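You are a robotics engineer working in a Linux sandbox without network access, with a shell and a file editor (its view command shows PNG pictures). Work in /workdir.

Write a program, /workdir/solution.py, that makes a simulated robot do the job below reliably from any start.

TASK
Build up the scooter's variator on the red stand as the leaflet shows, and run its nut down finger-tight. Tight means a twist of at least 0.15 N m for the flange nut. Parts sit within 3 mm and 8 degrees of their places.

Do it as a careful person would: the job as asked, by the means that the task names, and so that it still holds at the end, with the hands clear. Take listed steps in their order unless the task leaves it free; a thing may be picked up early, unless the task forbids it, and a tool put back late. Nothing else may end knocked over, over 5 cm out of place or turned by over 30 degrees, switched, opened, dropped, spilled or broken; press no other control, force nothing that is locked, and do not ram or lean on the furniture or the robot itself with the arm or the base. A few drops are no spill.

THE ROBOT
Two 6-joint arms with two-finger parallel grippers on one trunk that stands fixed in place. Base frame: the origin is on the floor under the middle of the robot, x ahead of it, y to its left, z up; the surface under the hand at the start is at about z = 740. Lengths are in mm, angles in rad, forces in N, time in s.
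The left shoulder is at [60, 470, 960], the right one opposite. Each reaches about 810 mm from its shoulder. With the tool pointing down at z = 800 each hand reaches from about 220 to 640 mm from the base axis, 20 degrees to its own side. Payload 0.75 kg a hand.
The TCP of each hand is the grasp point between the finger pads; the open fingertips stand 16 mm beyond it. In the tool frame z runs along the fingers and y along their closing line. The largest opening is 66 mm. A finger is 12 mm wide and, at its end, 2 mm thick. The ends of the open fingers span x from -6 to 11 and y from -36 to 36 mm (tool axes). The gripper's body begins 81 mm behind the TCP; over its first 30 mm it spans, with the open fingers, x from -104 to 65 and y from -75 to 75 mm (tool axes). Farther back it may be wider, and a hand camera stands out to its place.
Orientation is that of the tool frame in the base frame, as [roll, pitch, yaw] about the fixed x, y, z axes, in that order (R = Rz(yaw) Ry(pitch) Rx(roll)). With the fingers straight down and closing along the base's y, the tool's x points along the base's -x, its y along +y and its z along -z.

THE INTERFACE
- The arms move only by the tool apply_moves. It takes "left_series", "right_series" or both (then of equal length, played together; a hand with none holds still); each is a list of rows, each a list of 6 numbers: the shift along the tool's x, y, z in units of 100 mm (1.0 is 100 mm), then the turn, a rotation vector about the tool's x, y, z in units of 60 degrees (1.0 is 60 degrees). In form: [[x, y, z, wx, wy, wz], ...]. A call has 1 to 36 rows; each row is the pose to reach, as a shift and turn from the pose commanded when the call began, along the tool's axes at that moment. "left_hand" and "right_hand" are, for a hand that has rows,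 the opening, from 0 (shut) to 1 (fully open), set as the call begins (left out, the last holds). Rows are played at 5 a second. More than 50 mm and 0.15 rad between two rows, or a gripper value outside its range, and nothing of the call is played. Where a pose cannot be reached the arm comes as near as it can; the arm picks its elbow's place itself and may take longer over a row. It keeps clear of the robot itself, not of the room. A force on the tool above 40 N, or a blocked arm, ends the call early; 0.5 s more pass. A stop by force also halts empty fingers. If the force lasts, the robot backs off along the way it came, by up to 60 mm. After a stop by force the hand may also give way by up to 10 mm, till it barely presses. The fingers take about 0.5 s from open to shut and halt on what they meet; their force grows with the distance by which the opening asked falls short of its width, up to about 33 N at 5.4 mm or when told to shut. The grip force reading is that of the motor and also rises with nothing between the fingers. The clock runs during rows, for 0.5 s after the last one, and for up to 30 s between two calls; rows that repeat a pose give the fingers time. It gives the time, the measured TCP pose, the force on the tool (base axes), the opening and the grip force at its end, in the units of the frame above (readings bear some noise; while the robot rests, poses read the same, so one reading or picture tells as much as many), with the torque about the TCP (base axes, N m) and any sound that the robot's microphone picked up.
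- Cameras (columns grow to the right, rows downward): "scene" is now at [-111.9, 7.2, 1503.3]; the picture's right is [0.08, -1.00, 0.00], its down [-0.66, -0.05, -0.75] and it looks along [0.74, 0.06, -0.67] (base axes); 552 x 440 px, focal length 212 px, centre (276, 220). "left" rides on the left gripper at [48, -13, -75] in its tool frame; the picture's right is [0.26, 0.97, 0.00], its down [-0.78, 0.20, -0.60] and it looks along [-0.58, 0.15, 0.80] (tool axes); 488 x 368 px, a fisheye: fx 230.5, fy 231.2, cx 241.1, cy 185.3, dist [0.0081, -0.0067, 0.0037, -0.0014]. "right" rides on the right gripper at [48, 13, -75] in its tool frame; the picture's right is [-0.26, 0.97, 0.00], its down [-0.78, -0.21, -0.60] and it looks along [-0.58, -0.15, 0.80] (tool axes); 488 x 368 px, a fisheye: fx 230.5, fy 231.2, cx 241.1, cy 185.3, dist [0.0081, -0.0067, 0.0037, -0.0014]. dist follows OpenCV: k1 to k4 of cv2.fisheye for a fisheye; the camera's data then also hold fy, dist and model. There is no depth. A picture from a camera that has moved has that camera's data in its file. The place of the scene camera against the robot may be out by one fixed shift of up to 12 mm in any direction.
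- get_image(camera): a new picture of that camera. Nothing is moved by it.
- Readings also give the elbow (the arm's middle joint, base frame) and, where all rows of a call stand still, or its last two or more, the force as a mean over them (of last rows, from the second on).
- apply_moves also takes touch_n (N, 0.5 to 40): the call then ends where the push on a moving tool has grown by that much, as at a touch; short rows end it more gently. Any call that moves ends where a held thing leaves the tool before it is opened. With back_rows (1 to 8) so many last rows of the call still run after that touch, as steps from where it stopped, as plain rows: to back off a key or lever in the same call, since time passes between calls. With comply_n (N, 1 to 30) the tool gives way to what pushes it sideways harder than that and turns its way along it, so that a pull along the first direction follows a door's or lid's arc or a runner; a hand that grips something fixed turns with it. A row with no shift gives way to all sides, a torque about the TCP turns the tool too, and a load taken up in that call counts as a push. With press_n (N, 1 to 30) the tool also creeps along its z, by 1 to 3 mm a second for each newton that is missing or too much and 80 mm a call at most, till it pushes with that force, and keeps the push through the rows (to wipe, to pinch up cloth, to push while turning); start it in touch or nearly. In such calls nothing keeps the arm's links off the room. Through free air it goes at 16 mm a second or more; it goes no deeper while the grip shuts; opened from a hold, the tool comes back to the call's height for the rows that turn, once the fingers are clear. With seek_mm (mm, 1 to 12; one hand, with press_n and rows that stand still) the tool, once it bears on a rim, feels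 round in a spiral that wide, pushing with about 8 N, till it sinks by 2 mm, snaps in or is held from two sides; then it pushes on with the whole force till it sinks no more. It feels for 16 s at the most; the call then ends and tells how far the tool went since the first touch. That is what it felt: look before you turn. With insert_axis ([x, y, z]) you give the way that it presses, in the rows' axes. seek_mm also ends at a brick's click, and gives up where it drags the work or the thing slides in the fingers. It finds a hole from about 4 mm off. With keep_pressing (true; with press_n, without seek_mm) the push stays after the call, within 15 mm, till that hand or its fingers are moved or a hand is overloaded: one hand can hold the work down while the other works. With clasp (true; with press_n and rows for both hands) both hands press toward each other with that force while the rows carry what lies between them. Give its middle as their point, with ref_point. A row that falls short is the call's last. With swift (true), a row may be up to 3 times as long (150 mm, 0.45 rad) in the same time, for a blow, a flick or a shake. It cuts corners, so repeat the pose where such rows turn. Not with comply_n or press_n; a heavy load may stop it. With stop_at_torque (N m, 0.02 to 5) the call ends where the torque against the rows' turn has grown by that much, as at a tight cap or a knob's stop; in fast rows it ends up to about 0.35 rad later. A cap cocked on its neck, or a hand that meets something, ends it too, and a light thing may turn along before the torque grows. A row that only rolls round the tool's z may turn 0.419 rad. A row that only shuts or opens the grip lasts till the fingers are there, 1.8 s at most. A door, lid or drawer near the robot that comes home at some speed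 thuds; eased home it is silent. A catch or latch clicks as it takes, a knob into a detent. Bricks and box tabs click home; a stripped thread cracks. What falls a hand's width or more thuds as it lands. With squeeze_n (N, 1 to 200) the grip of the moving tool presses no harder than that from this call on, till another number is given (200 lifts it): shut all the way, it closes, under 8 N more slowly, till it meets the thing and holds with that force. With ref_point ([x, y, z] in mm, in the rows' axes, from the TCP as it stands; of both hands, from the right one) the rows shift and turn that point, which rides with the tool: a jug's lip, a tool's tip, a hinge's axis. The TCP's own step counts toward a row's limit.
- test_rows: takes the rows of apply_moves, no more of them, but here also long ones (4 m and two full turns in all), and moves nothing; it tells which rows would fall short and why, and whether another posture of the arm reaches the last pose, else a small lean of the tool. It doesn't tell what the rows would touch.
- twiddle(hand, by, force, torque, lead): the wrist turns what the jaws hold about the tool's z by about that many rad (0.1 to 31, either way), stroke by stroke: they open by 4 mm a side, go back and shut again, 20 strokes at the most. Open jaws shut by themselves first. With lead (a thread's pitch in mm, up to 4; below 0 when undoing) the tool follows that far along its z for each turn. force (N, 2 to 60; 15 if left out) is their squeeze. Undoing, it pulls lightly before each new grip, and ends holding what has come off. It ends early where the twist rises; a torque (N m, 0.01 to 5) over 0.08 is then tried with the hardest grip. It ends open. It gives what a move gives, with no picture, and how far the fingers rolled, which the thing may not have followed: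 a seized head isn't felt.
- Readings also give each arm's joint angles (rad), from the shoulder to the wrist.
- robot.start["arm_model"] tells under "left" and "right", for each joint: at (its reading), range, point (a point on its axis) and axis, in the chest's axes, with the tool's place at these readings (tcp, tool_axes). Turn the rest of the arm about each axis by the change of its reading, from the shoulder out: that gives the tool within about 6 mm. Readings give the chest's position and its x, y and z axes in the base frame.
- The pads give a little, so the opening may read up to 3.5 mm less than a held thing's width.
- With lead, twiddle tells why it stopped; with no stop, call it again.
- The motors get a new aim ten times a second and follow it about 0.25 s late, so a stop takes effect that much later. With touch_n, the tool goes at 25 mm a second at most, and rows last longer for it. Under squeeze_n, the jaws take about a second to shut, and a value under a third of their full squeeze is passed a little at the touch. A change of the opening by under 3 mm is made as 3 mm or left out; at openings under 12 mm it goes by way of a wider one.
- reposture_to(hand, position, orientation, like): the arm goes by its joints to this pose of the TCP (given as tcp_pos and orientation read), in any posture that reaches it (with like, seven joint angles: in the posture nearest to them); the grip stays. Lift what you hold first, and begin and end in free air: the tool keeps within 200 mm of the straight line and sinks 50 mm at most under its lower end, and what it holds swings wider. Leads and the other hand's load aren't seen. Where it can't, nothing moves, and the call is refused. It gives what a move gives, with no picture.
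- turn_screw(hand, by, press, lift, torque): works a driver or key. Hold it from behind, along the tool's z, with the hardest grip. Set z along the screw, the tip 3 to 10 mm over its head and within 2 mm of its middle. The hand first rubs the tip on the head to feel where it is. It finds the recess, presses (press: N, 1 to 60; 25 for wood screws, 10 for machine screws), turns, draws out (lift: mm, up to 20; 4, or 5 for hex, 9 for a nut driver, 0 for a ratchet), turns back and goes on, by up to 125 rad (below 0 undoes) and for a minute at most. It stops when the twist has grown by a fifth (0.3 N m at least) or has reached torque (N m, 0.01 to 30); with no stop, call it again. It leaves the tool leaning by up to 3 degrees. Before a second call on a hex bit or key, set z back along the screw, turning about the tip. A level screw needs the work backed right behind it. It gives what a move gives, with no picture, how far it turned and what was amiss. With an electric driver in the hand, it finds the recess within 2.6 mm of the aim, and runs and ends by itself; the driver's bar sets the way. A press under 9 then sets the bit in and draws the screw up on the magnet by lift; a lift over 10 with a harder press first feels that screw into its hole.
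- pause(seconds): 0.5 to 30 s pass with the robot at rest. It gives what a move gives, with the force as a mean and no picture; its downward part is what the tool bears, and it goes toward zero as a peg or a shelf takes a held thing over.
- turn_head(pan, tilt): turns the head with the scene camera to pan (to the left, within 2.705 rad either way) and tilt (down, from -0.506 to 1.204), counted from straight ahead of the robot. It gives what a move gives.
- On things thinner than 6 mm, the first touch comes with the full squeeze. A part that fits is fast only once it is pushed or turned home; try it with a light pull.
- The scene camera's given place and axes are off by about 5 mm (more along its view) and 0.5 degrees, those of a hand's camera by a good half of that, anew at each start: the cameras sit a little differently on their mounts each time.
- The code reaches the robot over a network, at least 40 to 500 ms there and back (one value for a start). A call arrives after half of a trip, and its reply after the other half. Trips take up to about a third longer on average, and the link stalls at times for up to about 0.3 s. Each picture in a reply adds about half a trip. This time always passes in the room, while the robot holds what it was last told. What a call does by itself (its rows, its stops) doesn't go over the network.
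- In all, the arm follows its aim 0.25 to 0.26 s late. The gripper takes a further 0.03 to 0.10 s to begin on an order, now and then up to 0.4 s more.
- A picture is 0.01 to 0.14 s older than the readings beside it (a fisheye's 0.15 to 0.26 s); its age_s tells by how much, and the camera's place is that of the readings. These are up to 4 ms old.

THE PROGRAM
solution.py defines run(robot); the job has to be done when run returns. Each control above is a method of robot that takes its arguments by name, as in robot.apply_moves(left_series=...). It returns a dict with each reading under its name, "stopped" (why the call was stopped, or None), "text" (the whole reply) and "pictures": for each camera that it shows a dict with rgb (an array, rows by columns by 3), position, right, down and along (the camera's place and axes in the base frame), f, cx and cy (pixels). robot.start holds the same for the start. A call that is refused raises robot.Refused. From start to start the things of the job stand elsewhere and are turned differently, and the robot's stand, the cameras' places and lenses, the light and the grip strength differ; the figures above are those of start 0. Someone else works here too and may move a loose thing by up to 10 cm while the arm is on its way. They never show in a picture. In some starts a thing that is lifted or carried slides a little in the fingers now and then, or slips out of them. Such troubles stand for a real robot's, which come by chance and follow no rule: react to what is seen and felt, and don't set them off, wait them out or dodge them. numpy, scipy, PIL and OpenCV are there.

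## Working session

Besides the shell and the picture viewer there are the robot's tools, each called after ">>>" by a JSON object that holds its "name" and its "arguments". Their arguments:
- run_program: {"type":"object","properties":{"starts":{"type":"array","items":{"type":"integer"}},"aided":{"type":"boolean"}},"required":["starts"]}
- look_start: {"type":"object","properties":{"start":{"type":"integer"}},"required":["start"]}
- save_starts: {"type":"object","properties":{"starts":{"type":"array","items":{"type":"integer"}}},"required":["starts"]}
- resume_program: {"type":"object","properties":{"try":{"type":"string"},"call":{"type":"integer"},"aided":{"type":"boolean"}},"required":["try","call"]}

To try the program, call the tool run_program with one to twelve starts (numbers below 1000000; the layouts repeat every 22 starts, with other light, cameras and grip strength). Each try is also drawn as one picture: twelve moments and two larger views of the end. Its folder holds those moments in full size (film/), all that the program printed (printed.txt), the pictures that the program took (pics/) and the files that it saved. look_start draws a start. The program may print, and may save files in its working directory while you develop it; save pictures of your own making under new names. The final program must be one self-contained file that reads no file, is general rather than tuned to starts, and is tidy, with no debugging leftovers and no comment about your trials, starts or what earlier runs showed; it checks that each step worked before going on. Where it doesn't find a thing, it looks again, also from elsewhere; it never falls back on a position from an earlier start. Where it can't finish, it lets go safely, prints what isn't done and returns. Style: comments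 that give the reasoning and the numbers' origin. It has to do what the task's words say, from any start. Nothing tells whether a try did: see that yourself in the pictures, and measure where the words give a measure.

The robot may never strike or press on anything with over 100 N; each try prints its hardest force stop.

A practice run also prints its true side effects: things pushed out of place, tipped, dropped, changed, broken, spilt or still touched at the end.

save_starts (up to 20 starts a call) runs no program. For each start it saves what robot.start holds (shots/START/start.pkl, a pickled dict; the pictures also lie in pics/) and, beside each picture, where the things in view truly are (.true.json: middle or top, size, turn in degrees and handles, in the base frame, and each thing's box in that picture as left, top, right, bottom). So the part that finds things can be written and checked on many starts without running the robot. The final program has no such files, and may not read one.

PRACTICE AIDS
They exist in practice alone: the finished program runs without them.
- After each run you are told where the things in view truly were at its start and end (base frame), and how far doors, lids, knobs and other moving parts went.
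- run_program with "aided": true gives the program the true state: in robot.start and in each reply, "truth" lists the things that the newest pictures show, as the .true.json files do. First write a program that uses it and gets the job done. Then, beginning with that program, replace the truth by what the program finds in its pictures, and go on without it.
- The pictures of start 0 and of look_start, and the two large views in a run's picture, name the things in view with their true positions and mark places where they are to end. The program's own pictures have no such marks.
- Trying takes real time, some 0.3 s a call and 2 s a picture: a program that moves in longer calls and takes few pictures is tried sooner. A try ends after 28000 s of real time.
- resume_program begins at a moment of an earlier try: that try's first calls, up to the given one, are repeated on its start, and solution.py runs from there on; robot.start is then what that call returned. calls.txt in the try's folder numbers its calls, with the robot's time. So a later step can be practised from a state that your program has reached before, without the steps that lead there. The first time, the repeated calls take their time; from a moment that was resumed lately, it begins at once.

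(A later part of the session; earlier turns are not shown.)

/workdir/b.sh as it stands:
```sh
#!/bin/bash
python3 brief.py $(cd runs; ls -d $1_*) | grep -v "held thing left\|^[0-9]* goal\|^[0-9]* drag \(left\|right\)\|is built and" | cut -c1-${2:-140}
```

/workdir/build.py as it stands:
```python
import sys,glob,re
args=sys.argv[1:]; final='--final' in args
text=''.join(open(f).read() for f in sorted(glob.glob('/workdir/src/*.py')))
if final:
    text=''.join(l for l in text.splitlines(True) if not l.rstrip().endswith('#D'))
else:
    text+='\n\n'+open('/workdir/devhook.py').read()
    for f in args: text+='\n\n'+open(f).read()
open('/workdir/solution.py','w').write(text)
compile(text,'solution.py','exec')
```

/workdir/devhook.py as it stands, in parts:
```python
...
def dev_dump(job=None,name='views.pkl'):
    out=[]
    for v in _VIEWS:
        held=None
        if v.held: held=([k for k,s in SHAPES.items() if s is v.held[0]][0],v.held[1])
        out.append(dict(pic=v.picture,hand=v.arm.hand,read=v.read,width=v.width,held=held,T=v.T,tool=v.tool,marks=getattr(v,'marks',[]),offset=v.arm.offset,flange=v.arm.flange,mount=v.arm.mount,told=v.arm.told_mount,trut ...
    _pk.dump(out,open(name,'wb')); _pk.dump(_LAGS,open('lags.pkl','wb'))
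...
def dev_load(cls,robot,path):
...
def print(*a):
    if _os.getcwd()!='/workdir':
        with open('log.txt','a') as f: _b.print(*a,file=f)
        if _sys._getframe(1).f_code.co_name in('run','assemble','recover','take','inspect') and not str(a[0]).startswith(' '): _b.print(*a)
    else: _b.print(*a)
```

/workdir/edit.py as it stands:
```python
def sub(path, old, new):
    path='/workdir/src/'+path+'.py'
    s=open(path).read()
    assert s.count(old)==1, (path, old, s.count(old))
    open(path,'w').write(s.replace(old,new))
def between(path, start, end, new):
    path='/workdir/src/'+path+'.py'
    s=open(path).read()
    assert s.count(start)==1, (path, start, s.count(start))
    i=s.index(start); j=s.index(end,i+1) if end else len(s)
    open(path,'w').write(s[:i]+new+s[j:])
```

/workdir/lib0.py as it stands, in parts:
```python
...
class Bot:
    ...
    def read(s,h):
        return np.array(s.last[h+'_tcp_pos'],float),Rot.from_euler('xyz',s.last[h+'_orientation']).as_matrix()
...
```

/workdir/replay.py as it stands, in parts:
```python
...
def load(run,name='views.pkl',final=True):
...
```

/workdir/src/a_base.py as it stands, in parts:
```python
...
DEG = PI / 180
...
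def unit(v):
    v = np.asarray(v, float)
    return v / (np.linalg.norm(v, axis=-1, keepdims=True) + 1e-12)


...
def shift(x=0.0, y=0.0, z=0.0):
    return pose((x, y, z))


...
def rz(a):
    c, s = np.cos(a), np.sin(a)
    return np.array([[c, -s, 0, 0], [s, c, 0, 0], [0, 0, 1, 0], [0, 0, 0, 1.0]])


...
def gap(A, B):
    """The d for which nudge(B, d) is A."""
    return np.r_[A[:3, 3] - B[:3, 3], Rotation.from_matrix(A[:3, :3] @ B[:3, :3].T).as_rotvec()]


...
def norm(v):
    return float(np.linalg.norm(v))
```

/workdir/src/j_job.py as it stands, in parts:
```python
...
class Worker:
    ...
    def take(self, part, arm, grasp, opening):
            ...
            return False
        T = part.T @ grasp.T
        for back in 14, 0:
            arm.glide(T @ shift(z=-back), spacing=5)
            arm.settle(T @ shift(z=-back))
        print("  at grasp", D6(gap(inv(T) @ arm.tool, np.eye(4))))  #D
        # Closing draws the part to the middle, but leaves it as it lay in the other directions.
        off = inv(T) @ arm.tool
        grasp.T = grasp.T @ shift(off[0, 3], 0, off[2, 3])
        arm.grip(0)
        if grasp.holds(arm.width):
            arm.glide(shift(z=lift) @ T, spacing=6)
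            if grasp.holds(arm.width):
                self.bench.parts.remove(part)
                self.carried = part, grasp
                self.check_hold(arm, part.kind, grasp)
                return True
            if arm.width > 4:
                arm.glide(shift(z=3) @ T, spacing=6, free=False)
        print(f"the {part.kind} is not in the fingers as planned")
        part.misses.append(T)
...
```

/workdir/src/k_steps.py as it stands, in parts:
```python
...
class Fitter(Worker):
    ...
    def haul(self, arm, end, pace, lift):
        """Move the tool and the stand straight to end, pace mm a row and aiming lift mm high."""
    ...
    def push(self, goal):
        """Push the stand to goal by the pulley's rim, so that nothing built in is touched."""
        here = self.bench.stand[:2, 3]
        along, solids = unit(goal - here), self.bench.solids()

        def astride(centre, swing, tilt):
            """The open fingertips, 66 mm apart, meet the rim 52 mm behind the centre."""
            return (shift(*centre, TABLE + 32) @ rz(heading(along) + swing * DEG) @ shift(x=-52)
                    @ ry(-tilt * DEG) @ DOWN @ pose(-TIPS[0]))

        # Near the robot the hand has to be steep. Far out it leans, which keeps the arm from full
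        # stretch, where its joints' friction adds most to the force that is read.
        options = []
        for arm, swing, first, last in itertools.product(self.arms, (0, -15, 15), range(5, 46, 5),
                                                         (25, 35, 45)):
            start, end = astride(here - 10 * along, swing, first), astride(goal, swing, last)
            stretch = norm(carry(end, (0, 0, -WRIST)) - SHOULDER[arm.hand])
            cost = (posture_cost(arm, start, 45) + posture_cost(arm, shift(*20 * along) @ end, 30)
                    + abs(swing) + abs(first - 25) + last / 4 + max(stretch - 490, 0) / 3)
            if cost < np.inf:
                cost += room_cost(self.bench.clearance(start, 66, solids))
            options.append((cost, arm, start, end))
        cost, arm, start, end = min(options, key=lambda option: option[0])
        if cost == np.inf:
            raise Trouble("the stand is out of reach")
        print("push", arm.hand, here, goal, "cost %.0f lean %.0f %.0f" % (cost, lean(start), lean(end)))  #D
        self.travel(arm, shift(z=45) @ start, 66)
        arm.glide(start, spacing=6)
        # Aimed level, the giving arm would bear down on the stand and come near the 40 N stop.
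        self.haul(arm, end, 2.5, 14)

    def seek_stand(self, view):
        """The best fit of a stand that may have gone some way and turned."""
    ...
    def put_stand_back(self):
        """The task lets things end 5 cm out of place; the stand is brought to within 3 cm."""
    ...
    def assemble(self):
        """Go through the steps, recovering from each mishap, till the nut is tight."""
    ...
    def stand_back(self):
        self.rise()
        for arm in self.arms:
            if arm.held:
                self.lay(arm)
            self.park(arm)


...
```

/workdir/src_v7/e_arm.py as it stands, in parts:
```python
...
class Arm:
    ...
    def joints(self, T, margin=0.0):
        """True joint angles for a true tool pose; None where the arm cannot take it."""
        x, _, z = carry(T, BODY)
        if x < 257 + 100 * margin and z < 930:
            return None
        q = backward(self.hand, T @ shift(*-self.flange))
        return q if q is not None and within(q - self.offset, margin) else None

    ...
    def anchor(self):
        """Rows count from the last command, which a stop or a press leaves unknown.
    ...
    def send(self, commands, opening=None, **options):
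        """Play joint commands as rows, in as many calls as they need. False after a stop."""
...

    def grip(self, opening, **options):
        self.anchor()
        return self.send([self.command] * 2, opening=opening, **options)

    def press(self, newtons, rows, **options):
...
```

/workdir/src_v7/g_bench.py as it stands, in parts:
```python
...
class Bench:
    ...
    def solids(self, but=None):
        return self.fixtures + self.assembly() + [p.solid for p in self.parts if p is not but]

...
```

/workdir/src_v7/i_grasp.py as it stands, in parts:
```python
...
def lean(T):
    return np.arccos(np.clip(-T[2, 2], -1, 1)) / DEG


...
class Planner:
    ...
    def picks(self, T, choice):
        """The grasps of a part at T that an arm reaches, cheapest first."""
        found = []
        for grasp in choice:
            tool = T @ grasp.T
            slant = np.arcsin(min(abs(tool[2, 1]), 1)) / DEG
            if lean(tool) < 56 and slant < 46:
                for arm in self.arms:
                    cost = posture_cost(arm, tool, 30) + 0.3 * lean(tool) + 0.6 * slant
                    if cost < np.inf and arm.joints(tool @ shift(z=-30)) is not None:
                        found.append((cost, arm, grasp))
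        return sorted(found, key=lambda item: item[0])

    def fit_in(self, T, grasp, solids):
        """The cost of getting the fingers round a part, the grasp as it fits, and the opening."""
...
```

```bash
cd /workdir && cp -r src src_v8 && python3 - <<'E'
exec(open('edit.py').read())
sub('e_arm','''    def grip(self, opening, **options):
        self.anchor()
        return self.send([self.command] * 2, opening=opening, **options)
''','''    def grip(self, opening):
        for _ in range(2):  # a stop by force halts the fingers half way
            self.anchor()
            if self.send([self.command] * 2, opening=opening):
                return
''')
sub('i_grasp','''                    if cost < np.inf and arm.joints(tool @ shift(z=-30)) is not None:
''','''                    # It is approached from 30 mm back, and fit_in() may shorten it by 3 mm.
                    if cost < np.inf and arm.joints(tool @ shift(z=-34)) is not None:
''')
sub('j_job','''        grasp.T = grasp.T @ shift(off[0, 3], 0, off[2, 3])
        arm.grip(0)
''','''        grasp.T = grasp.T @ shift(off[0, 3], 0, off[2, 3])
        if off[2, 3] < -2:  # the fingertips stand on something: take the strain off them
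            arm.command_known = False
        arm.grip(0)
''')
E
python3 build.py
```

```text
(no output)
```

>>> {"name": "run_program", "arguments": {"starts": [275,276,278,279,280,282,285]}}

```text
start 275: the program ran to its end; ended at 1389 s after 656 calls; force stops 0; side effects: none; picture: runs/050_start275/film.png
truly, at the start (base frame, mm): variator pulley middle [560.0, -17.0, 781.0], turned -112.0 degrees; steel boss middle [511.0, 164.0, 768.0], turned 63.0 degrees; ramp plate middle [492.0, -211.0, 763.0], turned -4.0 degrees; roller weight middle [604.0, 226.0, 759.0], turned 87.0 degrees; roller weight middle [581.0, -247.0, 759.0], turned -32.0 degrees; roller weight middle [660.0, 304.0, 747.0], turned -114.0 degrees; roller weight middle [623.0, -332.0, 759.0], turned 33.0 degrees; roller weight middle [452.0, 55.0, 750.0], turned 20.0 degrees; roller weight middle [679.0, -146.0, 750.0], turned 97.0 degrees; slide piece middle [465.0, 162.0, 758.0], turned 54.0 degrees; slide piece middle [510.0, 344.0, 746.0], turned -17.0 degrees; slide piece middle [572.0, 218.0, 758.0], turned 12.0 degrees; flange nut middle [627.0, -268.0, 755.0], turned 128.0 degrees; parts board middle [531.0, -237.0, 748.0], turned -95.0 degrees; parts board middle [543.0, 218.0, 748.0], turned -82.0 degrees
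truly, at the end (base frame, mm): variator pulley middle [546.0, -19.0, 781.0], turned -117.0 degrees; ramp plate middle [546.0, -18.0, 799.0], turned 3.0 degrees; slide piece middle [519.0, 24.0, 797.0], turned 123.0 degrees; slide piece middle [595.0, -16.0, 797.0], turned 3.0 degrees; slide piece middle [524.0, -62.0, 797.0], turned -117.0 degrees; flange nut middle [546.0, -19.0, 812.0], turned 169.0 degrees; duster middle [509.0, 457.0, 759.0], its own corners [[434.0, 515.0, 769.0], [487.0, 462.0, 741.0], [467.0, 399.0, 741.0], [581.0, 530.0, 741.0]], 28% lying open; parts board middle [531.0, -237.0, 748.0], turned -95.0 degrees; parts board middle [543.0, 218.0, 748.0], turned -82.0 degrees
the variator is built and its nut is tight
the stand is back in its place

start 276: the program ran to its end; ended at 1419 s after 644 calls; force stops 0; side effects: none; picture: runs/050_start276/film.png
truly, at the start (base frame, mm): variator pulley middle [564.0, -68.0, 781.0], turned -23.0 degrees; steel boss middle [530.0, 152.0, 768.0], turned -51.0 degrees; ramp plate middle [534.0, -248.0, 763.0], turned -176.0 degrees; roller weight middle [540.0, 232.0, 759.0], turned -14.0 degrees; roller weight middle [536.0, -388.0, 759.0], turned 95.0 degrees; roller weight middle [574.0, 78.0, 759.0], turned -38.0 degrees; roller weight middle [659.0, -430.0, 747.0], turned 36.0 degrees; roller weight middle [610.0, 300.0, 747.0], turned 21.0 degrees; roller weight middle [443.0, -268.0, 759.0], turned 143.0 degrees; slide piece middle [435.0, 27.0, 746.0], turned 175.0 degrees; slide piece middle [660.0, 212.0, 750.0], turned 63.0 degrees; slide piece middle [471.0, 203.0, 758.0], turned -78.0 degrees; flange nut middle [638.0, -189.0, 755.0], turned 8.0 degrees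; parts board middle [540.0, -285.0, 748.0], turned -90.0 degrees; parts board middle [532.0, 167.0, 748.0], turned -91.0 degrees; duster middle [509.0, 407.0, 759.0], its own corners [[434.0, 465.0, 769.0], [487.0, 412.0, 741.0], [467.0, 349.0, 741.0], [581.0, 480.0, 741.0]], 28% lying open
truly, at the end (base frame, mm): variator pulley middle [552.0, -62.0, 781.0], turned -44.0 degrees; ramp plate middle [551.0, -62.0, 799.0], turned -164.0 degrees; slide piece middle [563.0, -14.0, 797.0], turned 76.0 degrees; slide piece middle [503.0, -76.0, 797.0], turned -164.0 degrees; slide piece middle [586.0, -96.0, 797.0], turned -44.0 degrees; flange nut middle [552.0, -62.0, 812.0], turned -121.0 degrees; duster middle [509.0, 407.0, 759.0], its own corners [[434.0, 465.0, 769.0], [487.0, 412.0, 741.0], [467.0, 349.0, 741.0], [581.0, 480.0, 741.0]], 28% lying open; parts board middle [540.0, -285.0, 748.0], turned -90.0 degrees; parts board middle [530.0, 171.0, 748.0], turned -93.0 degrees
the variator is built and its nut is tight
the stand is back in its place

start 278: the program ran to its end; ended at 1379 s after 604 calls; force stops 0; side effects: none; picture: runs/050_start278/film.png
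truly, at the start (base frame, mm): variator pulley middle [563.0, 30.0, 781.0], turned 120.0 degrees; steel boss middle [636.0, 199.0, 768.0], turned 30.0 degrees; ramp plate middle [511.0, -156.0, 763.0], turned -92.0 degrees; roller weight middle [649.0, 392.0, 747.0], turned -10.0 degrees; roller weight middle [625.0, -156.0, 759.0], turned 52.0 degrees; roller weight middle [473.0, 327.0, 759.0], turned 76.0 degrees; roller weight middle [431.0, -248.0, 759.0], turned 171.0 degrees; roller weight middle [665.0, 156.0, 750.0], turned -93.0 degrees; roller weight middle [505.0, -327.0, 750.0], turned 53.0 degrees; slide piece middle [533.0, 229.0, 758.0], turned 70.0 degrees; slide piece middle [571.0, 331.0, 758.0], turned 3.0 degrees; slide piece middle [507.0, 339.0, 758.0], turned 28.0 degrees; flange nut middle [549.0, -283.0, 755.0], turned -6.0 degrees; parts board middle [540.0, 265.0, 748.0], turned -90.0 degrees; parts board middle [540.0, -192.0, 748.0], turned -92.0 degrees
truly, at the end (base frame, mm): variator pulley middle [554.0, 26.0, 781.0], turned 120.0 degrees; ramp plate middle [553.0, 26.0, 799.0], turned -121.0 degrees; slide piece middle [529.0, 68.0, 797.0], turned 119.0 degrees; slide piece middle [602.0, 26.0, 797.0], turned -1.0 degrees; slide piece middle [528.0, -17.0, 797.0], turned -120.0 degrees; flange nut middle [554.0, 26.0, 812.0], turned -17.0 degrees; duster middle [509.0, 507.0, 759.0], its own corners [[434.0, 565.0, 769.0], [487.0, 512.0, 741.0], [467.0, 449.0, 741.0], [581.0, 580.0, 741.0]], 28% lying open; parts board middle [540.0, 265.0, 748.0], turned -90.0 degrees; parts board middle [540.0, -192.0, 748.0], turned -92.0 degrees
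a part has slipped out of the right hand
the variator is built and its nut is tight
the stand is back in its place

start 279: the program ran to its end; ended at 1292 s after 574 calls; force stops 0; side effects: none; picture: runs/050_start279/film.png
truly, at the start (base frame, mm): variator pulley middle [534.0, -13.0, 781.0], turned -85.0 degrees; steel boss middle [496.0, 214.0, 768.0], turned 165.0 degrees; ramp plate middle [450.0, -232.0, 759.0], turned 159.0 degrees; roller weight middle [448.0, 192.0, 759.0], turned -162.0 degrees; roller weight middle [644.0, -147.0, 759.0], turned 18.0 degrees; roller weight middle [597.0, 116.0, 759.0], turned -74.0 degrees; roller weight middle [562.0, -231.0, 759.0], turned -22.0 degrees; roller weight middle [579.0, 303.0, 759.0], turned 131.0 degrees; roller weight middle [642.0, -286.0, 759.0], turned -33.0 degrees; slide piece middle [475.0, 353.0, 749.0], turned -148.0 degrees; slide piece middle [647.0, 160.0, 758.0], turned 88.0 degrees; slide piece middle [539.0, 271.0, 758.0], turned -18.0 degrees; flange nut middle [501.0, -117.0, 752.0], turned -22.0 degrees; parts board middle [540.0, -235.0, 748.0], turned -90.0 degrees; parts board middle [540.0, 215.0, 748.0], turned -90.0 degrees
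truly, at the end (base frame, mm): variator pulley middle [524.0, -13.0, 781.0], turned -71.0 degrees; ramp plate middle [524.0, -13.0, 799.0], turned 169.0 degrees; slide piece middle [556.0, 24.0, 797.0], turned 49.0 degrees; slide piece middle [474.0, -4.0, 797.0], turned 169.0 degrees; slide piece middle [540.0, -60.0, 797.0], turned -71.0 degrees; flange nut middle [524.0, -13.0, 812.0], turned 94.0 degrees; duster middle [509.0, 457.0, 759.0], its own corners [[434.0, 515.0, 769.0], [487.0, 462.0, 741.0], [467.0, 399.0, 741.0], [581.0, 530.0, 741.0]], 28% lying open; parts board middle [540.0, -235.0, 748.0], turned -90.0 degrees; parts board middle [540.0, 215.0, 748.0], turned -90.0 degrees
the variator is built and its nut is tight
the stand is back in its place

start 280: the program ran to its end; ended at 1642 s after 638 calls; force stops 0; side effects: none; picture: runs/050_start280/film.png
truly, at the start (base frame, mm): variator pulley middle [505.0, -2.0, 781.0], turned 166.0 degrees; steel boss middle [636.0, 283.0, 768.0], turned -47.0 degrees; ramp plate middle [426.0, -202.0, 755.0], turned 117.0 degrees; roller weight middle [584.0, 157.0, 759.0], turned 59.0 degrees; roller weight middle [639.0, -342.0, 759.0], turned -174.0 degrees; roller weight middle [494.0, 286.0, 759.0], turned -142.0 degrees; roller weight middle [546.0, -339.0, 759.0], turned 175.0 degrees; roller weight middle [485.0, 163.0, 759.0], turned -96.0 degrees; roller weight middle [647.0, -294.0, 759.0], turned 109.0 degrees; slide piece middle [552.0, 218.0, 758.0], turned 136.0 degrees; slide piece middle [436.0, 107.0, 758.0], turned 148.0 degrees; slide piece middle [512.0, 222.0, 758.0], turned -14.0 degrees; flange nut middle [538.0, -262.0, 755.0], turned -27.0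 degrees; parts board middle [540.0, -235.0, 748.0], turned -90.0 degrees; parts board middle [540.0, 215.0, 748.0], turned -90.0 degrees
truly, at the end (base frame, mm): variator pulley middle [495.0, 0.0, 781.0], turned 149.0 degrees; ramp plate middle [494.0, 0.0, 799.0], turned 148.0 degrees; slide piece middle [493.0, -49.0, 797.0], turned -92.0 degrees; slide piece middle [451.0, 26.0, 797.0], turned 148.0 degrees; slide piece middle [537.0, 23.0, 797.0], turned 28.0 degrees; flange nut middle [495.0, 0.0, 812.0], turned -108.0 degrees; duster middle [509.0, 457.0, 759.0], its own corners [[434.0, 515.0, 769.0], [487.0, 462.0, 741.0], [467.0, 399.0, 741.0], [581.0, 530.0, 741.0]], 28% lying open; parts board middle [540.0, -235.0, 748.0], turned -90.0 degrees; parts board middle [540.0, 215.0, 748.0], turned -90.0 degrees
a part has slipped out of the left hand
the variator is built and its nut is tight
the stand is back in its place

start 282: the program ran to its end; ended at 1312 s after 573 calls; force stops 0; side effects: none; picture: runs/050_start282/film.png
truly, at the start (base frame, mm): variator pulley middle [591.0, 33.0, 781.0], turned -124.0 degrees; steel boss middle [398.0, 225.0, 751.0], turned 88.0 degrees; ramp plate middle [510.0, -150.0, 763.0], turned -90.0 degrees; roller weight middle [460.0, 220.0, 759.0], turned -89.0 degrees; roller weight middle [494.0, -269.0, 759.0], turned 128.0 degrees; roller weight middle [543.0, 232.0, 759.0], turned -77.0 degrees; roller weight middle [531.0, -286.0, 759.0], turned 176.0 degrees; roller weight middle [448.0, 296.0, 759.0], turned 25.0 degrees; roller weight middle [444.0, -287.0, 759.0], turned -100.0 degrees; slide piece middle [446.0, 121.0, 749.0], turned 30.0 degrees; slide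 piece middle [536.0, 324.0, 758.0], turned 72.0 degrees; slide piece middle [475.0, 343.0, 758.0], turned 80.0 degrees; flange nut middle [422.0, -187.0, 752.0], turned 95.0 degrees; parts board middle [540.0, -185.0, 748.0], turned -90.0 degrees; parts board middle [540.0, 265.0, 748.0], turned -90.0 degrees
truly, at the end (base frame, mm): variator pulley middle [580.0, 29.0, 781.0], turned -128.0 degrees; ramp plate middle [580.0, 29.0, 799.0], turned -9.0 degrees; slide piece middle [562.0, 74.0, 797.0], turned 111.0 degrees; slide piece middle [548.0, -10.0, 797.0], turned -129.0 degrees; slide piece middle [629.0, 21.0, 797.0], turned -9.0 degrees; flange nut middle [580.0, 29.0, 812.0], turned 38.0 degrees; duster middle [509.0, 507.0, 759.0], its own corners [[434.0, 565.0, 769.0], [487.0, 512.0, 741.0], [467.0, 449.0, 741.0], [581.0, 580.0, 741.0]], 28% lying open; parts board middle [540.0, 265.0, 748.0], turned -90.0 degrees; parts board middle [540.0, -185.0, 748.0], turned -90.0 degrees
the nut is not in the fingers as planned
the nut is not in the fingers as planned
the variator is built and its nut is tight
the stand is back in its place

start 285: the program ran to its end; ended at 1285 s after 572 calls; force stops 0; side effects: none; picture: runs/050_start285/film.png
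truly, at the start (base frame, mm): variator pulley middle [476.0, 44.0, 781.0], turned -179.0 degrees; steel boss middle [513.0, 193.0, 768.0], turned -61.0 degrees; ramp plate middle [484.0, -281.0, 755.0], turned -119.0 degrees; roller weight middle [445.0, 310.0, 759.0], turned -163.0 degrees; roller weight middle [547.0, -97.0, 759.0], turned 124.0 degrees; roller weight middle [482.0, 375.0, 759.0], turned -117.0 degrees; roller weight middle [597.0, -286.0, 759.0], turned -139.0 degrees; roller weight middle [564.0, 186.0, 759.0], turned -63.0 degrees; roller weight middle [459.0, -47.0, 747.0], turned -151.0 degrees; slide piece middle [484.0, 277.0, 758.0], turned 177.0 degrees; slide piece middle [621.0, 138.0, 750.0], turned 9.0 degrees; slide piece middle [528.0, 252.0, 758.0], turned 130.0 degrees; flange nut middle [639.0, -255.0, 755.0], turned -84.0 degrees; parts board middle [548.0, 278.0, 748.0], turned -92.0 degrees; parts board middle [540.0, -185.0, 748.0], turned -90.0 degrees
truly, at the end (base frame, mm): variator pulley middle [467.0, 38.0, 781.0], turned -179.0 degrees; ramp plate middle [466.0, 39.0, 799.0], turned -60.0 degrees; slide piece middle [416.0, 38.0, 797.0], turned -180.0 degrees; slide piece middle [491.0, -4.0, 797.0], turned -60.0 degrees; slide piece middle [490.0, 82.0, 797.0], turned 60.0 degrees; flange nut middle [467.0, 38.0, 812.0], turned -89.0 degrees; duster middle [509.0, 507.0, 759.0], its own corners [[434.0, 565.0, 769.0], [487.0, 512.0, 741.0], [467.0, 449.0, 741.0], [581.0, 580.0, 741.0]], 28% lying open; parts board middle [548.0, 278.0, 748.0], turned -92.0 degrees; parts board middle [540.0, -185.0, 748.0], turned -90.0 degrees
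the variator is built and its nut is tight
the stand is back in its place
```

```bash
cd /workdir && ./b.sh 050 | grep -v "^[0-9]* \(feel\|room\|push\|the stand is back\|apart\)" | cut -c1-150; cat > t65.py <<'E'
import pickle,glob,sys,numpy as np
for d in sorted(glob.glob('runs/046*')+glob.glob('runs/049*')+glob.glob('runs/050*')):
    D=pickle.load(open(d+'/views.pkl','rb'))
    seq=[]
    for i,v in enumerate(D):
        for k,T,_ in v['marks']:
            if k=='stand':
                W=v['T']@T; seq.append((i,W[0,3],W[1,3],np.degrees(np.arctan2(W[1,0],W[0,0]))))
    out=[];last=None
    y0=seq[8][3]
    for i,x,y,a in seq[8:]:
        a=(a-y0+30)%60-30
        if last is None or abs(a-last[2])>2.5 or np.hypot(x-last[0],y-last[1])>12:
            out.append('%d:(%.0f,%.0f|%.0f)'%(i,x,y,a)); last=(x,y,a)
    print(d[5:],len(D),' '.join(out))
E
python3 t65.py
```

```text
===== 050_start275 346
plans r67 b2 r13 r18 r47 r17 r103 r16 r99 r26 p1 s3 s196 s116 s4 s7 n72 n1
===== 050_start276 354
156 pre-grasp 74 0.63 (5.8 2.2 -1.4 | 1.0 -3.4 -0.0)
196 stand in 91 right 0.63 274 (0.0 0.1 -0.6 | -0.0 -0.0 0.0)
275 pre-grasp 127 0.06 (0.4 -0.3 -1.3 | 0.4 -0.6 -2.9)
279 pre-grasp 130 0.19 (0.7 -0.0 -0.3 | -0.2 -0.8 -0.2)
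283 pre-grasp 133 0.19 (0.8 -0.0 -0.4 | -0.3 -0.9 0.9)
plans s182 b4 r15 r11 r14 r21 r110 r13 r93 r28 p1 s105 s5 s6 s82 s6 n86 n86 n86 n1
===== 050_start278 333
173 a part has slipped out of the right hand
plans b21 r14 r14 r17 r26 r104 r12 r106 r18 p3 p3 s4 s3 s3 n1
===== 050_start279 316
plans b1 r17 r16 r14 r28 r27 r30 p7 s218 s95 s4 s5 s87 s5 n78 n2
===== 050_start280 328
50 a part has slipped out of the left hand
145 pre-grasp 87 0.25 (-4.9 3.6 -0.2 | 0.4 0.0 1.5)
plans b14 b95 b1 r13 r14 r14 r75 r13 r17 r74 r14 r33 p6 s1 s3 s8 n3
===== 050_start282 327
188 examine 90 [('slide', '0.38', '[322.3 301.9 751.5 | z 0.23 0.59 0.77 yaw 158.6]'), ('slide', '0.35', '[323.4 301.4 749.8 | z 0.37 0.93 -
258 the nut is not in the fingers as planned
262 pre-grasp 124 0.64 (4.0 0.7 1.2 | 1.0 0.6 0.4)
264 the nut is not in the fingers as planned
plans s223 b91 b1 r14 r15 r13 r16 r17 r14 p4 s84 s2 s4 s5 n23 n22 n39
===== 050_start285 313
302 drag behind [12.8  4.1 -0. ] [-21.7, 10.8, 2.5] 24 (-12.8 -4.1 6.3 | -0.2 2.3 -1.1)
plans r96 b0 r18 r14 r14 r74 r13 r18 r21 p1 s3 s3 s198 s95 s7 n76 n2
046_start244 157 14:(442,-68|0) 15:(439,-69|-4) 18:(440,-74|1) 19:(336,-13|-1) 21:(333,20|-1) 155:(332,-27|-3) 156:(428,-73|-2)
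046_start246 139 14:(588,26|0) 19:(335,58|7) 21:(339,20|6) 137:(342,48|6) 138:(571,28|7)
046_start251 148 14:(533,81|0) 15:(533,77|-3) 19:(336,45|4) 21:(339,21|1) 146:(345,55|-1) 147:(521,70|-1)
046_start255 147 14:(538,71|0) 15:(539,75|-3) 19:(335,54|-10) 21:(338,19|-10) 145:(347,71|-11) 146:(525,77|-14)
046_start259 152 15:(532,118|0) 23:(527,103|1) 24:(336,16|-1) 148:(337,30|-0) 149:(412,49|-3) 150:(475,72|-5) 151:(517,88|-5)
046_start261 142 14:(471,-82|0) 18:(478,-70|-1) 19:(339,3|3) 27:(340,16|4) 140:(342,-18|4) 141:(468,-69|6)
046_start262 135 15:(589,15|0) 19:(336,9|3) 134:(573,13|2)
049_start264 134 14:(454,42|0) 19:(459,53|-3) 20:(336,15|0) 133:(449,52|4)
049_start265 155 14:(528,52|0) 25:(336,22|2) 153:(338,37|2) 154:(518,42|1)
049_start267 183 14:(503,32|0) 16:(495,32|3) 18:(504,32|0) 19:(494,29|4) 20:(334,13|-4) 182:(483,25|-8)
049_start269 140 14:(575,48|0) 20:(399,17|0) 22:(336,17|-2) 139:(567,47|-6)
049_start270 168 14:(465,41|0) 20:(336,14|4) 167:(454,43|5)
049_start271 195 14:(464,-92|0) 23:(468,-80|-1) 24:(331,6|3) 194:(459,-76|1)
049_start272 158 14:(587,46|0) 17:(592,35|1) 24:(590,47|-1) 25:(335,16|1) 157:(576,40|-0)
049_start274 173 14:(495,13|0) 15:(492,10|4) 18:(496,14|-0) 19:(491,4|3) 20:(333,21|-8) 157:(331,7|-8) 159:(330,9|-11) 172:(480,2|-13)
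050_start275 158 15:(559,-20|0) 24:(336,17|-1) 157:(545,-14|-5)
050_start276 163 14:(565,-72|0) 15:(558,-73|-3) 18:(569,-72|0) 23:(567,-59|-0) 24:(337,5|-23) 26:(333,21|-24) 161:(337,-20|-24) 162:(556,-53|-21)
050_start278 164 14:(565,24|0) 20:(337,16|-2) 162:(341,31|-1) 163:(552,30|-2)
050_start279 148 14:(529,-14|0) 16:(536,-16|-4) 18:(532,-16|1) 19:(533,-11|-4) 20:(338,21|9) 147:(523,-12|10)
050_start280 169 14:(502,-1|0) 16:(505,1|3) 20:(337,21|-17) 167:(337,-7|-19) 168:(497,-1|-16)
050_start282 152 15:(594,40|0) 18:(588,29|6) 23:(585,29|1) 24:(336,29|-2) 151:(574,23|-3)
050_start285 147 14:(471,48|0) 24:(336,15|1) 146:(469,38|-0)
```

```bash
cd /workdir && cat exp/e23.py; ls exp | tail -5; grep -h "CHECKPOINT slide3" runs/050_start276/log.txt runs/050_start280/log.txt runs/050_start279/log.txt; sed -n 1,103p src/a_base.py
```

```text
def run(robot):
    name='046_start246'
    ck='roller6' if robot.start['t']<700 else 'slide2'
    w=dev_load(Fitter,robot,'/workdir/runs/%s/%s.ck'%(name,ck))
    for a in w.arms: a.command_known=False
    try:
        known=w.bench.stand
        w.push(known[:2,3]+(0,35)); w.relocate_stand()
        w.push(known[:2,3]+(75,45))
        for a in w.arms: w.park(a)
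        w.bench.stand=known
        w.assemble(); print('the variator is built and its nut is tight')
        w.put_stand_back()
        w.stand_back()
    except Exception:
        __import__("traceback").print_exc()
    dev_dump()
e5.py
e6.py
e7.py
e8.py
e9.py
CHECKPOINT slide3 call 458 cpu 80
CHECKPOINT slide3 call 480 cpu 90
CHECKPOINT slide3 call 407 cpu 85
"""Builds up a scooter's variator as its leaflet shows, and runs the nut down finger-tight.

The order is boss, six rollers, ramp plate, three slide pieces, flange nut.

The seats leave about a millimetre of play, while the arms' readings are off by several, so all is
measured in the hand cameras' pictures, by fitting solid models to the edges in them:

1. Both hands sweep the bench and calibrate themselves on the red stand.
2. The stand is slid to where a hand can reach down over it upright.
3. Each part is looked at from close by and picked up; one that lies the wrong way is turned by
   setting it down on the mat and taking it anew. One picture then shows both the part in the
   fingers and its seat, so that the arm's errors drop out. The part is felt in, and inspected.
4. The wrist runs the nut down, till it has twice stopped on the twist with the nut on the hub.
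5. The stand is pushed back to where it stood.

After any mishap the hands are emptied, the bench is looked over again and the job is taken up
where it stands. Lengths are in mm; poses are 4 x 4 matrices in the base frame unless noted.
"""

import copy
import functools
import itertools

import cv2
import numpy as np
from scipy import ndimage
from scipy.optimize import least_squares
from scipy.spatial import ConvexHull
from scipy.spatial.transform import Rotation

PI = np.pi
DEG = PI / 180
UP = np.array([0.0, 0.0, 1.0])
HANDS = ("left", "right")
TABLE = 740.0  # height of the bench, from the task


class Trouble(Exception):
    """A step did not go as planned."""


# ---------------------------------------------------------------- poses

def unit(v):
    v = np.asarray(v, float)
    return v / (np.linalg.norm(v, axis=-1, keepdims=True) + 1e-12)


def pose(p=(0, 0, 0), R=None):
    T = np.eye(4)
    T[:3, 3] = p
    if R is not None:
        T[:3, :3] = R
    return T


def shift(x=0.0, y=0.0, z=0.0):
    return pose((x, y, z))


def turn(vector):
    return pose(R=Rotation.from_rotvec(np.array(vector, float)).as_matrix())


def rx(a):
    c, s = np.cos(a), np.sin(a)
    return np.array([[1, 0, 0, 0], [0, c, -s, 0], [0, s, c, 0], [0, 0, 0, 1.0]])


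def ry(a):
    c, s = np.cos(a), np.sin(a)
    return np.array([[c, 0, s, 0], [0, 1, 0, 0], [-s, 0, c, 0], [0, 0, 0, 1.0]])


def rz(a):
    c, s = np.cos(a), np.sin(a)
    return np.array([[c, -s, 0, 0], [s, c, 0, 0], [0, 0, 1, 0], [0, 0, 0, 1.0]])


def inv(T):
    return pose(-T[:3, :3].T @ T[:3, 3], T[:3, :3].T)


def carry(T, points):
    return np.asarray(points, float) @ T[:3, :3].T + T[:3, 3]


def nudge(T, d):
    """T shifted by d[:3] and turned about its own origin by d[3:], both in the outer frame."""
    return pose(T[:3, 3] + d[:3], turn(d[3:])[:3, :3] @ T[:3, :3])


def gap(A, B):
    """The d for which nudge(B, d) is A."""
    return np.r_[A[:3, 3] - B[:3, 3], Rotation.from_matrix(A[:3, :3] @ B[:3, :3].T).as_rotvec()]


def heading(v):
    return np.arctan2(v[1], v[0])


def norm(v):
    return float(np.linalg.norm(v))
```

```bash
cd /workdir && python3 - <<'E'
exec(open('edit.py').read())
sub('k_steps','''        along, solids = unit(goal - here), self.bench.solids()

        def astride''','''        along, solids = unit(goal - here), self.bench.solids()
        # A drag may have turned it. The rim sticks to the fingertips, so they can turn it back.
        most = min(norm(goal - here) / 5, 24)
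        twist = np.clip(gap(self.home, self.bench.stand)[5] / DEG, -most, most)

        def astride''')
sub('k_steps','''            start, end = astride(here - 10 * along, swing, first), astride(goal, swing, last)
''','''            start = astride(here - 10 * along, swing - twist / 2, first)
            end = astride(goal, swing + twist / 2, last)
''')
sub('k_steps','''        self.haul(arm, end, 2.5, 14)
''','''        self.haul(arm, end, 2.5, 14)
        self.bench.stand = self.bench.stand @ rz(twist * DEG)
''')
sub('k_steps','''"cost %.0f lean %.0f %.0f" % (cost, lean(start), lean(end)))  #D''','''"cost %.0f lean %.0f %.0f twist %.0f" % (cost, lean(start), lean(end), twist))  #D''')
E
cat > exp/e24.py <<'E'
def run(robot):
    name={458:'050_start280',480:'050_start276',407:'050_start279'}
    import glob
    best=None
    for n in '050_start276','050_start280','050_start279':
        st=_pk.load(open('/workdir/runs/%s/slide3.ck'%n,'rb'))
        t=[float(l.split()[1]) for l in open('/workdir/runs/%s/calls.txt'%n) if l.split()[0]==str(st['n'])][0]
        if best is None or abs(t-robot.start['t'])<best[0]: best=abs(t-robot.start['t']),n
    w=dev_load(Fitter,robot,'/workdir/runs/%s/slide3.ck'%best[1])
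    for a in w.arms: a.command_known=False
    try:
        w.checked='slide'
        w.assemble(); print('the variator is built and its nut is tight')
        w.put_stand_back()
        w.stand_back()
    except Exception:
        __import__("traceback").print_exc()
    dev_dump()
E
grep -H "CHECKPOINT slide3" runs/050_start276/log.txt runs/050_start280/log.txt runs/050_start279/log.txt; python3 build.py exp/e24.py
```

```text
runs/050_start276/log.txt:CHECKPOINT slide3 call 458 cpu 80
runs/050_start280/log.txt:CHECKPOINT slide3 call 480 cpu 90
runs/050_start279/log.txt:CHECKPOINT slide3 call 407 cpu 85
```

>>> {"name": "resume_program", "arguments": {"try": "050_start276", "call": 458}}

```text
start 276: the program ran to its end; ended at 1412 s after 186 calls; force stops 0; side effects: none; picture: runs/051_start276/film.png
truly, at the start (base frame, mm): variator pulley middle [564.0, -68.0, 781.0], turned -23.0 degrees; steel boss middle [530.0, 152.0, 768.0], turned -51.0 degrees; ramp plate middle [534.0, -248.0, 763.0], turned -176.0 degrees; roller weight middle [540.0, 232.0, 759.0], turned -14.0 degrees; roller weight middle [536.0, -388.0, 759.0], turned 95.0 degrees; roller weight middle [574.0, 78.0, 759.0], turned -38.0 degrees; roller weight middle [659.0, -430.0, 747.0], turned 36.0 degrees; roller weight middle [610.0, 300.0, 747.0], turned 21.0 degrees; roller weight middle [443.0, -268.0, 759.0], turned 143.0 degrees; slide piece middle [435.0, 27.0, 746.0], turned 175.0 degrees; slide piece middle [660.0, 212.0, 750.0], turned 63.0 degrees; slide piece middle [471.0, 203.0, 758.0], turned -78.0 degrees; flange nut middle [638.0, -189.0, 755.0], turned 8.0 degrees; parts board middle [540.0, -285.0, 748.0], turned -90.0 degrees; parts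 board middle [532.0, 167.0, 748.0], turned -91.0 degrees; duster middle [509.0, 407.0, 759.0], its own corners [[434.0, 465.0, 769.0], [487.0, 412.0, 741.0], [467.0, 349.0, 741.0], [581.0, 480.0, 741.0]], 28% lying open
truly, at the end (base frame, mm): variator pulley middle [553.0, -62.0, 781.0], turned -30.0 degrees; ramp plate middle [553.0, -62.0, 799.0], turned -150.0 degrees; slide piece middle [552.0, -13.0, 797.0], turned 90.0 degrees; slide piece middle [510.0, -87.0, 797.0], turned -150.0 degrees; slide piece middle [595.0, -87.0, 797.0], turned -30.0 degrees; flange nut middle [553.0, -62.0, 812.0], turned -106.0 degrees; duster middle [509.0, 407.0, 759.0], its own corners [[434.0, 465.0, 769.0], [487.0, 412.0, 741.0], [467.0, 349.0, 741.0], [581.0, 480.0, 741.0]], 28% lying open; parts board middle [540.0, -285.0, 748.0], turned -90.0 degrees; parts board middle [530.0, 171.0, 748.0], turned -93.0 degrees
the variator is built and its nut is tight
```

>>> {"name": "resume_program", "arguments": {"try": "050_start280", "call": 480}}

```text
start 280: the program ran to its end; ended at 1629 s after 149 calls; force stops 0; side effects: none; picture: runs/052_start280/film.png
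truly, at the start (base frame, mm): variator pulley middle [505.0, -2.0, 781.0], turned 166.0 degrees; steel boss middle [636.0, 283.0, 768.0], turned -47.0 degrees; ramp plate middle [426.0, -202.0, 755.0], turned 117.0 degrees; roller weight middle [584.0, 157.0, 759.0], turned 59.0 degrees; roller weight middle [639.0, -342.0, 759.0], turned -174.0 degrees; roller weight middle [494.0, 286.0, 759.0], turned -142.0 degrees; roller weight middle [546.0, -339.0, 759.0], turned 175.0 degrees; roller weight middle [485.0, 163.0, 759.0], turned -96.0 degrees; roller weight middle [647.0, -294.0, 759.0], turned 109.0 degrees; slide piece middle [552.0, 218.0, 758.0], turned 136.0 degrees; slide piece middle [436.0, 107.0, 758.0], turned 148.0 degrees; slide piece middle [512.0, 222.0, 758.0], turned -14.0 degrees; flange nut middle [538.0, -262.0, 755.0], turned -27.0 degrees; parts board middle [540.0, -235.0, 748.0], turned -90.0 degrees; parts board middle [540.0, 215.0, 748.0], turned -90.0 degrees
truly, at the end (base frame, mm): variator pulley middle [495.0, 1.0, 781.0], turned 157.0 degrees; ramp plate middle [495.0, 1.0, 799.0], turned 156.0 degrees; slide piece middle [501.0, -48.0, 797.0], turned -83.0 degrees; slide piece middle [448.0, 21.0, 797.0], turned 156.0 degrees; slide piece middle [534.0, 30.0, 797.0], turned 36.0 degrees; flange nut middle [495.0, 1.0, 812.0], turned 81.0 degrees; duster middle [509.0, 457.0, 759.0], its own corners [[434.0, 515.0, 769.0], [487.0, 462.0, 741.0], [467.0, 399.0, 741.0], [581.0, 530.0, 741.0]], 28% lying open; parts board middle [540.0, -235.0, 748.0], turned -90.0 degrees; parts board middle [540.0, 215.0, 748.0], turned -90.0 degrees
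the variator is built and its nut is tight
```

>>> {"name": "resume_program", "arguments": {"try": "050_start279", "call": 407}}

```text
start 279: the program ran to its end; ended at 1299 s after 167 calls; force stops 0; side effects: none; picture: runs/053_start279/film.png
truly, at the start (base frame, mm): variator pulley middle [534.0, -13.0, 781.0], turned -85.0 degrees; steel boss middle [496.0, 214.0, 768.0], turned 165.0 degrees; ramp plate middle [450.0, -232.0, 759.0], turned 159.0 degrees; roller weight middle [448.0, 192.0, 759.0], turned -162.0 degrees; roller weight middle [644.0, -147.0, 759.0], turned 18.0 degrees; roller weight middle [597.0, 116.0, 759.0], turned -74.0 degrees; roller weight middle [562.0, -231.0, 759.0], turned -22.0 degrees; roller weight middle [579.0, 303.0, 759.0], turned 131.0 degrees; roller weight middle [642.0, -286.0, 759.0], turned -33.0 degrees; slide piece middle [475.0, 353.0, 749.0], turned -148.0 degrees; slide piece middle [647.0, 160.0, 758.0], turned 88.0 degrees; slide piece middle [539.0, 271.0, 758.0], turned -18.0 degrees; flange nut middle [501.0, -117.0, 752.0], turned -22.0 degrees; parts board middle [540.0, -235.0, 748.0], turned -90.0 degrees; parts board middle [540.0, 215.0, 748.0], turned -90.0 degrees
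truly, at the end (base frame, mm): variator pulley middle [523.0, -15.0, 781.0], turned -74.0 degrees; ramp plate middle [524.0, -15.0, 799.0], turned 166.0 degrees; slide piece middle [558.0, 20.0, 797.0], turned 46.0 degrees; slide piece middle [474.0, -3.0, 797.0], turned 166.0 degrees; slide piece middle [536.0, -62.0, 797.0], turned -74.0 degrees; flange nut middle [523.0, -15.0, 812.0], turned 90.0 degrees; duster middle [509.0, 457.0, 759.0], its own corners [[434.0, 515.0, 769.0], [487.0, 462.0, 741.0], [467.0, 399.0, 741.0], [581.0, 530.0, 741.0]], 28% lying open; parts board middle [540.0, -235.0, 748.0], turned -90.0 degrees; parts board middle [540.0, 215.0, 748.0], turned -90.0 degrees
the variator is built and its nut is tight
```

```bash
cd /workdir && python3 build.py --final && python3 unused.py; awk 'length>100' solution.py | head; grep -n "#D\|dev_\|D6\|P6\|_LAGS\|open(\|pickle" solution.py | head; wc -l solution.py; grep -n "print(" solution.py | cut -c1-130; tail -22 solution.py
```

```text
no doc ['run', '__init__', '__init__', '__init__', 'fit_slide', 'fit_nut']
2638 lines
[]
2638 solution.py
630:            print(f"{self.hand} arm stopped: {reply['stopped']}")
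2023:        print(f"the {part.kind} is not in the fingers as planned")
2380:            print(f"a {kind} does not sit well")
2573:            print("the red stand does not show clearly; something may be lying on it")
2611:                print(trouble)
2628:        print("the variator is built and its nut is tight")
2630:        print("the stand is back in its place")
2632:        print(f"stopping: {error}")
2634:        print("not done: " + ", ".join(undone + ["putting the stand back"] * (fitter.stay > 0)))
2638:        print(f"the hands could not be drawn back: {error}")
        for arm in self.arms:
            if arm.held:
                self.lay(arm)
            self.park(arm)


def run(robot):
    fitter = Fitter(robot)
    try:
        fitter.get_to_know()
        fitter.assemble()
        print("the variator is built and its nut is tight")
        fitter.put_stand_back()
        print("the stand is back in its place")
    except Exception as error:
        print(f"stopping: {error}")
        undone = fitter.left() + ["tightening the nut"] * (not fitter.tight)
        print("not done: " + ", ".join(undone + ["putting the stand back"] * (fitter.stay > 0)))
    try:
        fitter.stand_back()
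    except Exception as error:
        print(f"the hands could not be drawn back: {error}")
```

```bash
cd /workdir && grep -n "#" solution.py | grep -iv "^[0-9]*: *# ---" | grep -i "trial\|start [0-9]\|runs\? \|earlier\|practice\|test\|fitted to\|measured\|seen in" | cut -c1-170
```

```text
219:# All sizes below were measured from the hand cameras' pictures of the things themselves.
569:# The middle of the gripper's body. By test_rows, the robot keeps it ahead of x = 250 when low.
572:# what the shoulder adds per mm of the wrist's reach. Fitted to readings; good to about 1 mm.
906:        # Measured (red, blue) against the mat: wood (0.38, -0.4; overexposed 0.24, -0.31), rollers
2146:        # shoulder, so the aim runs ahead by a lead that is corrected after each leg.
```

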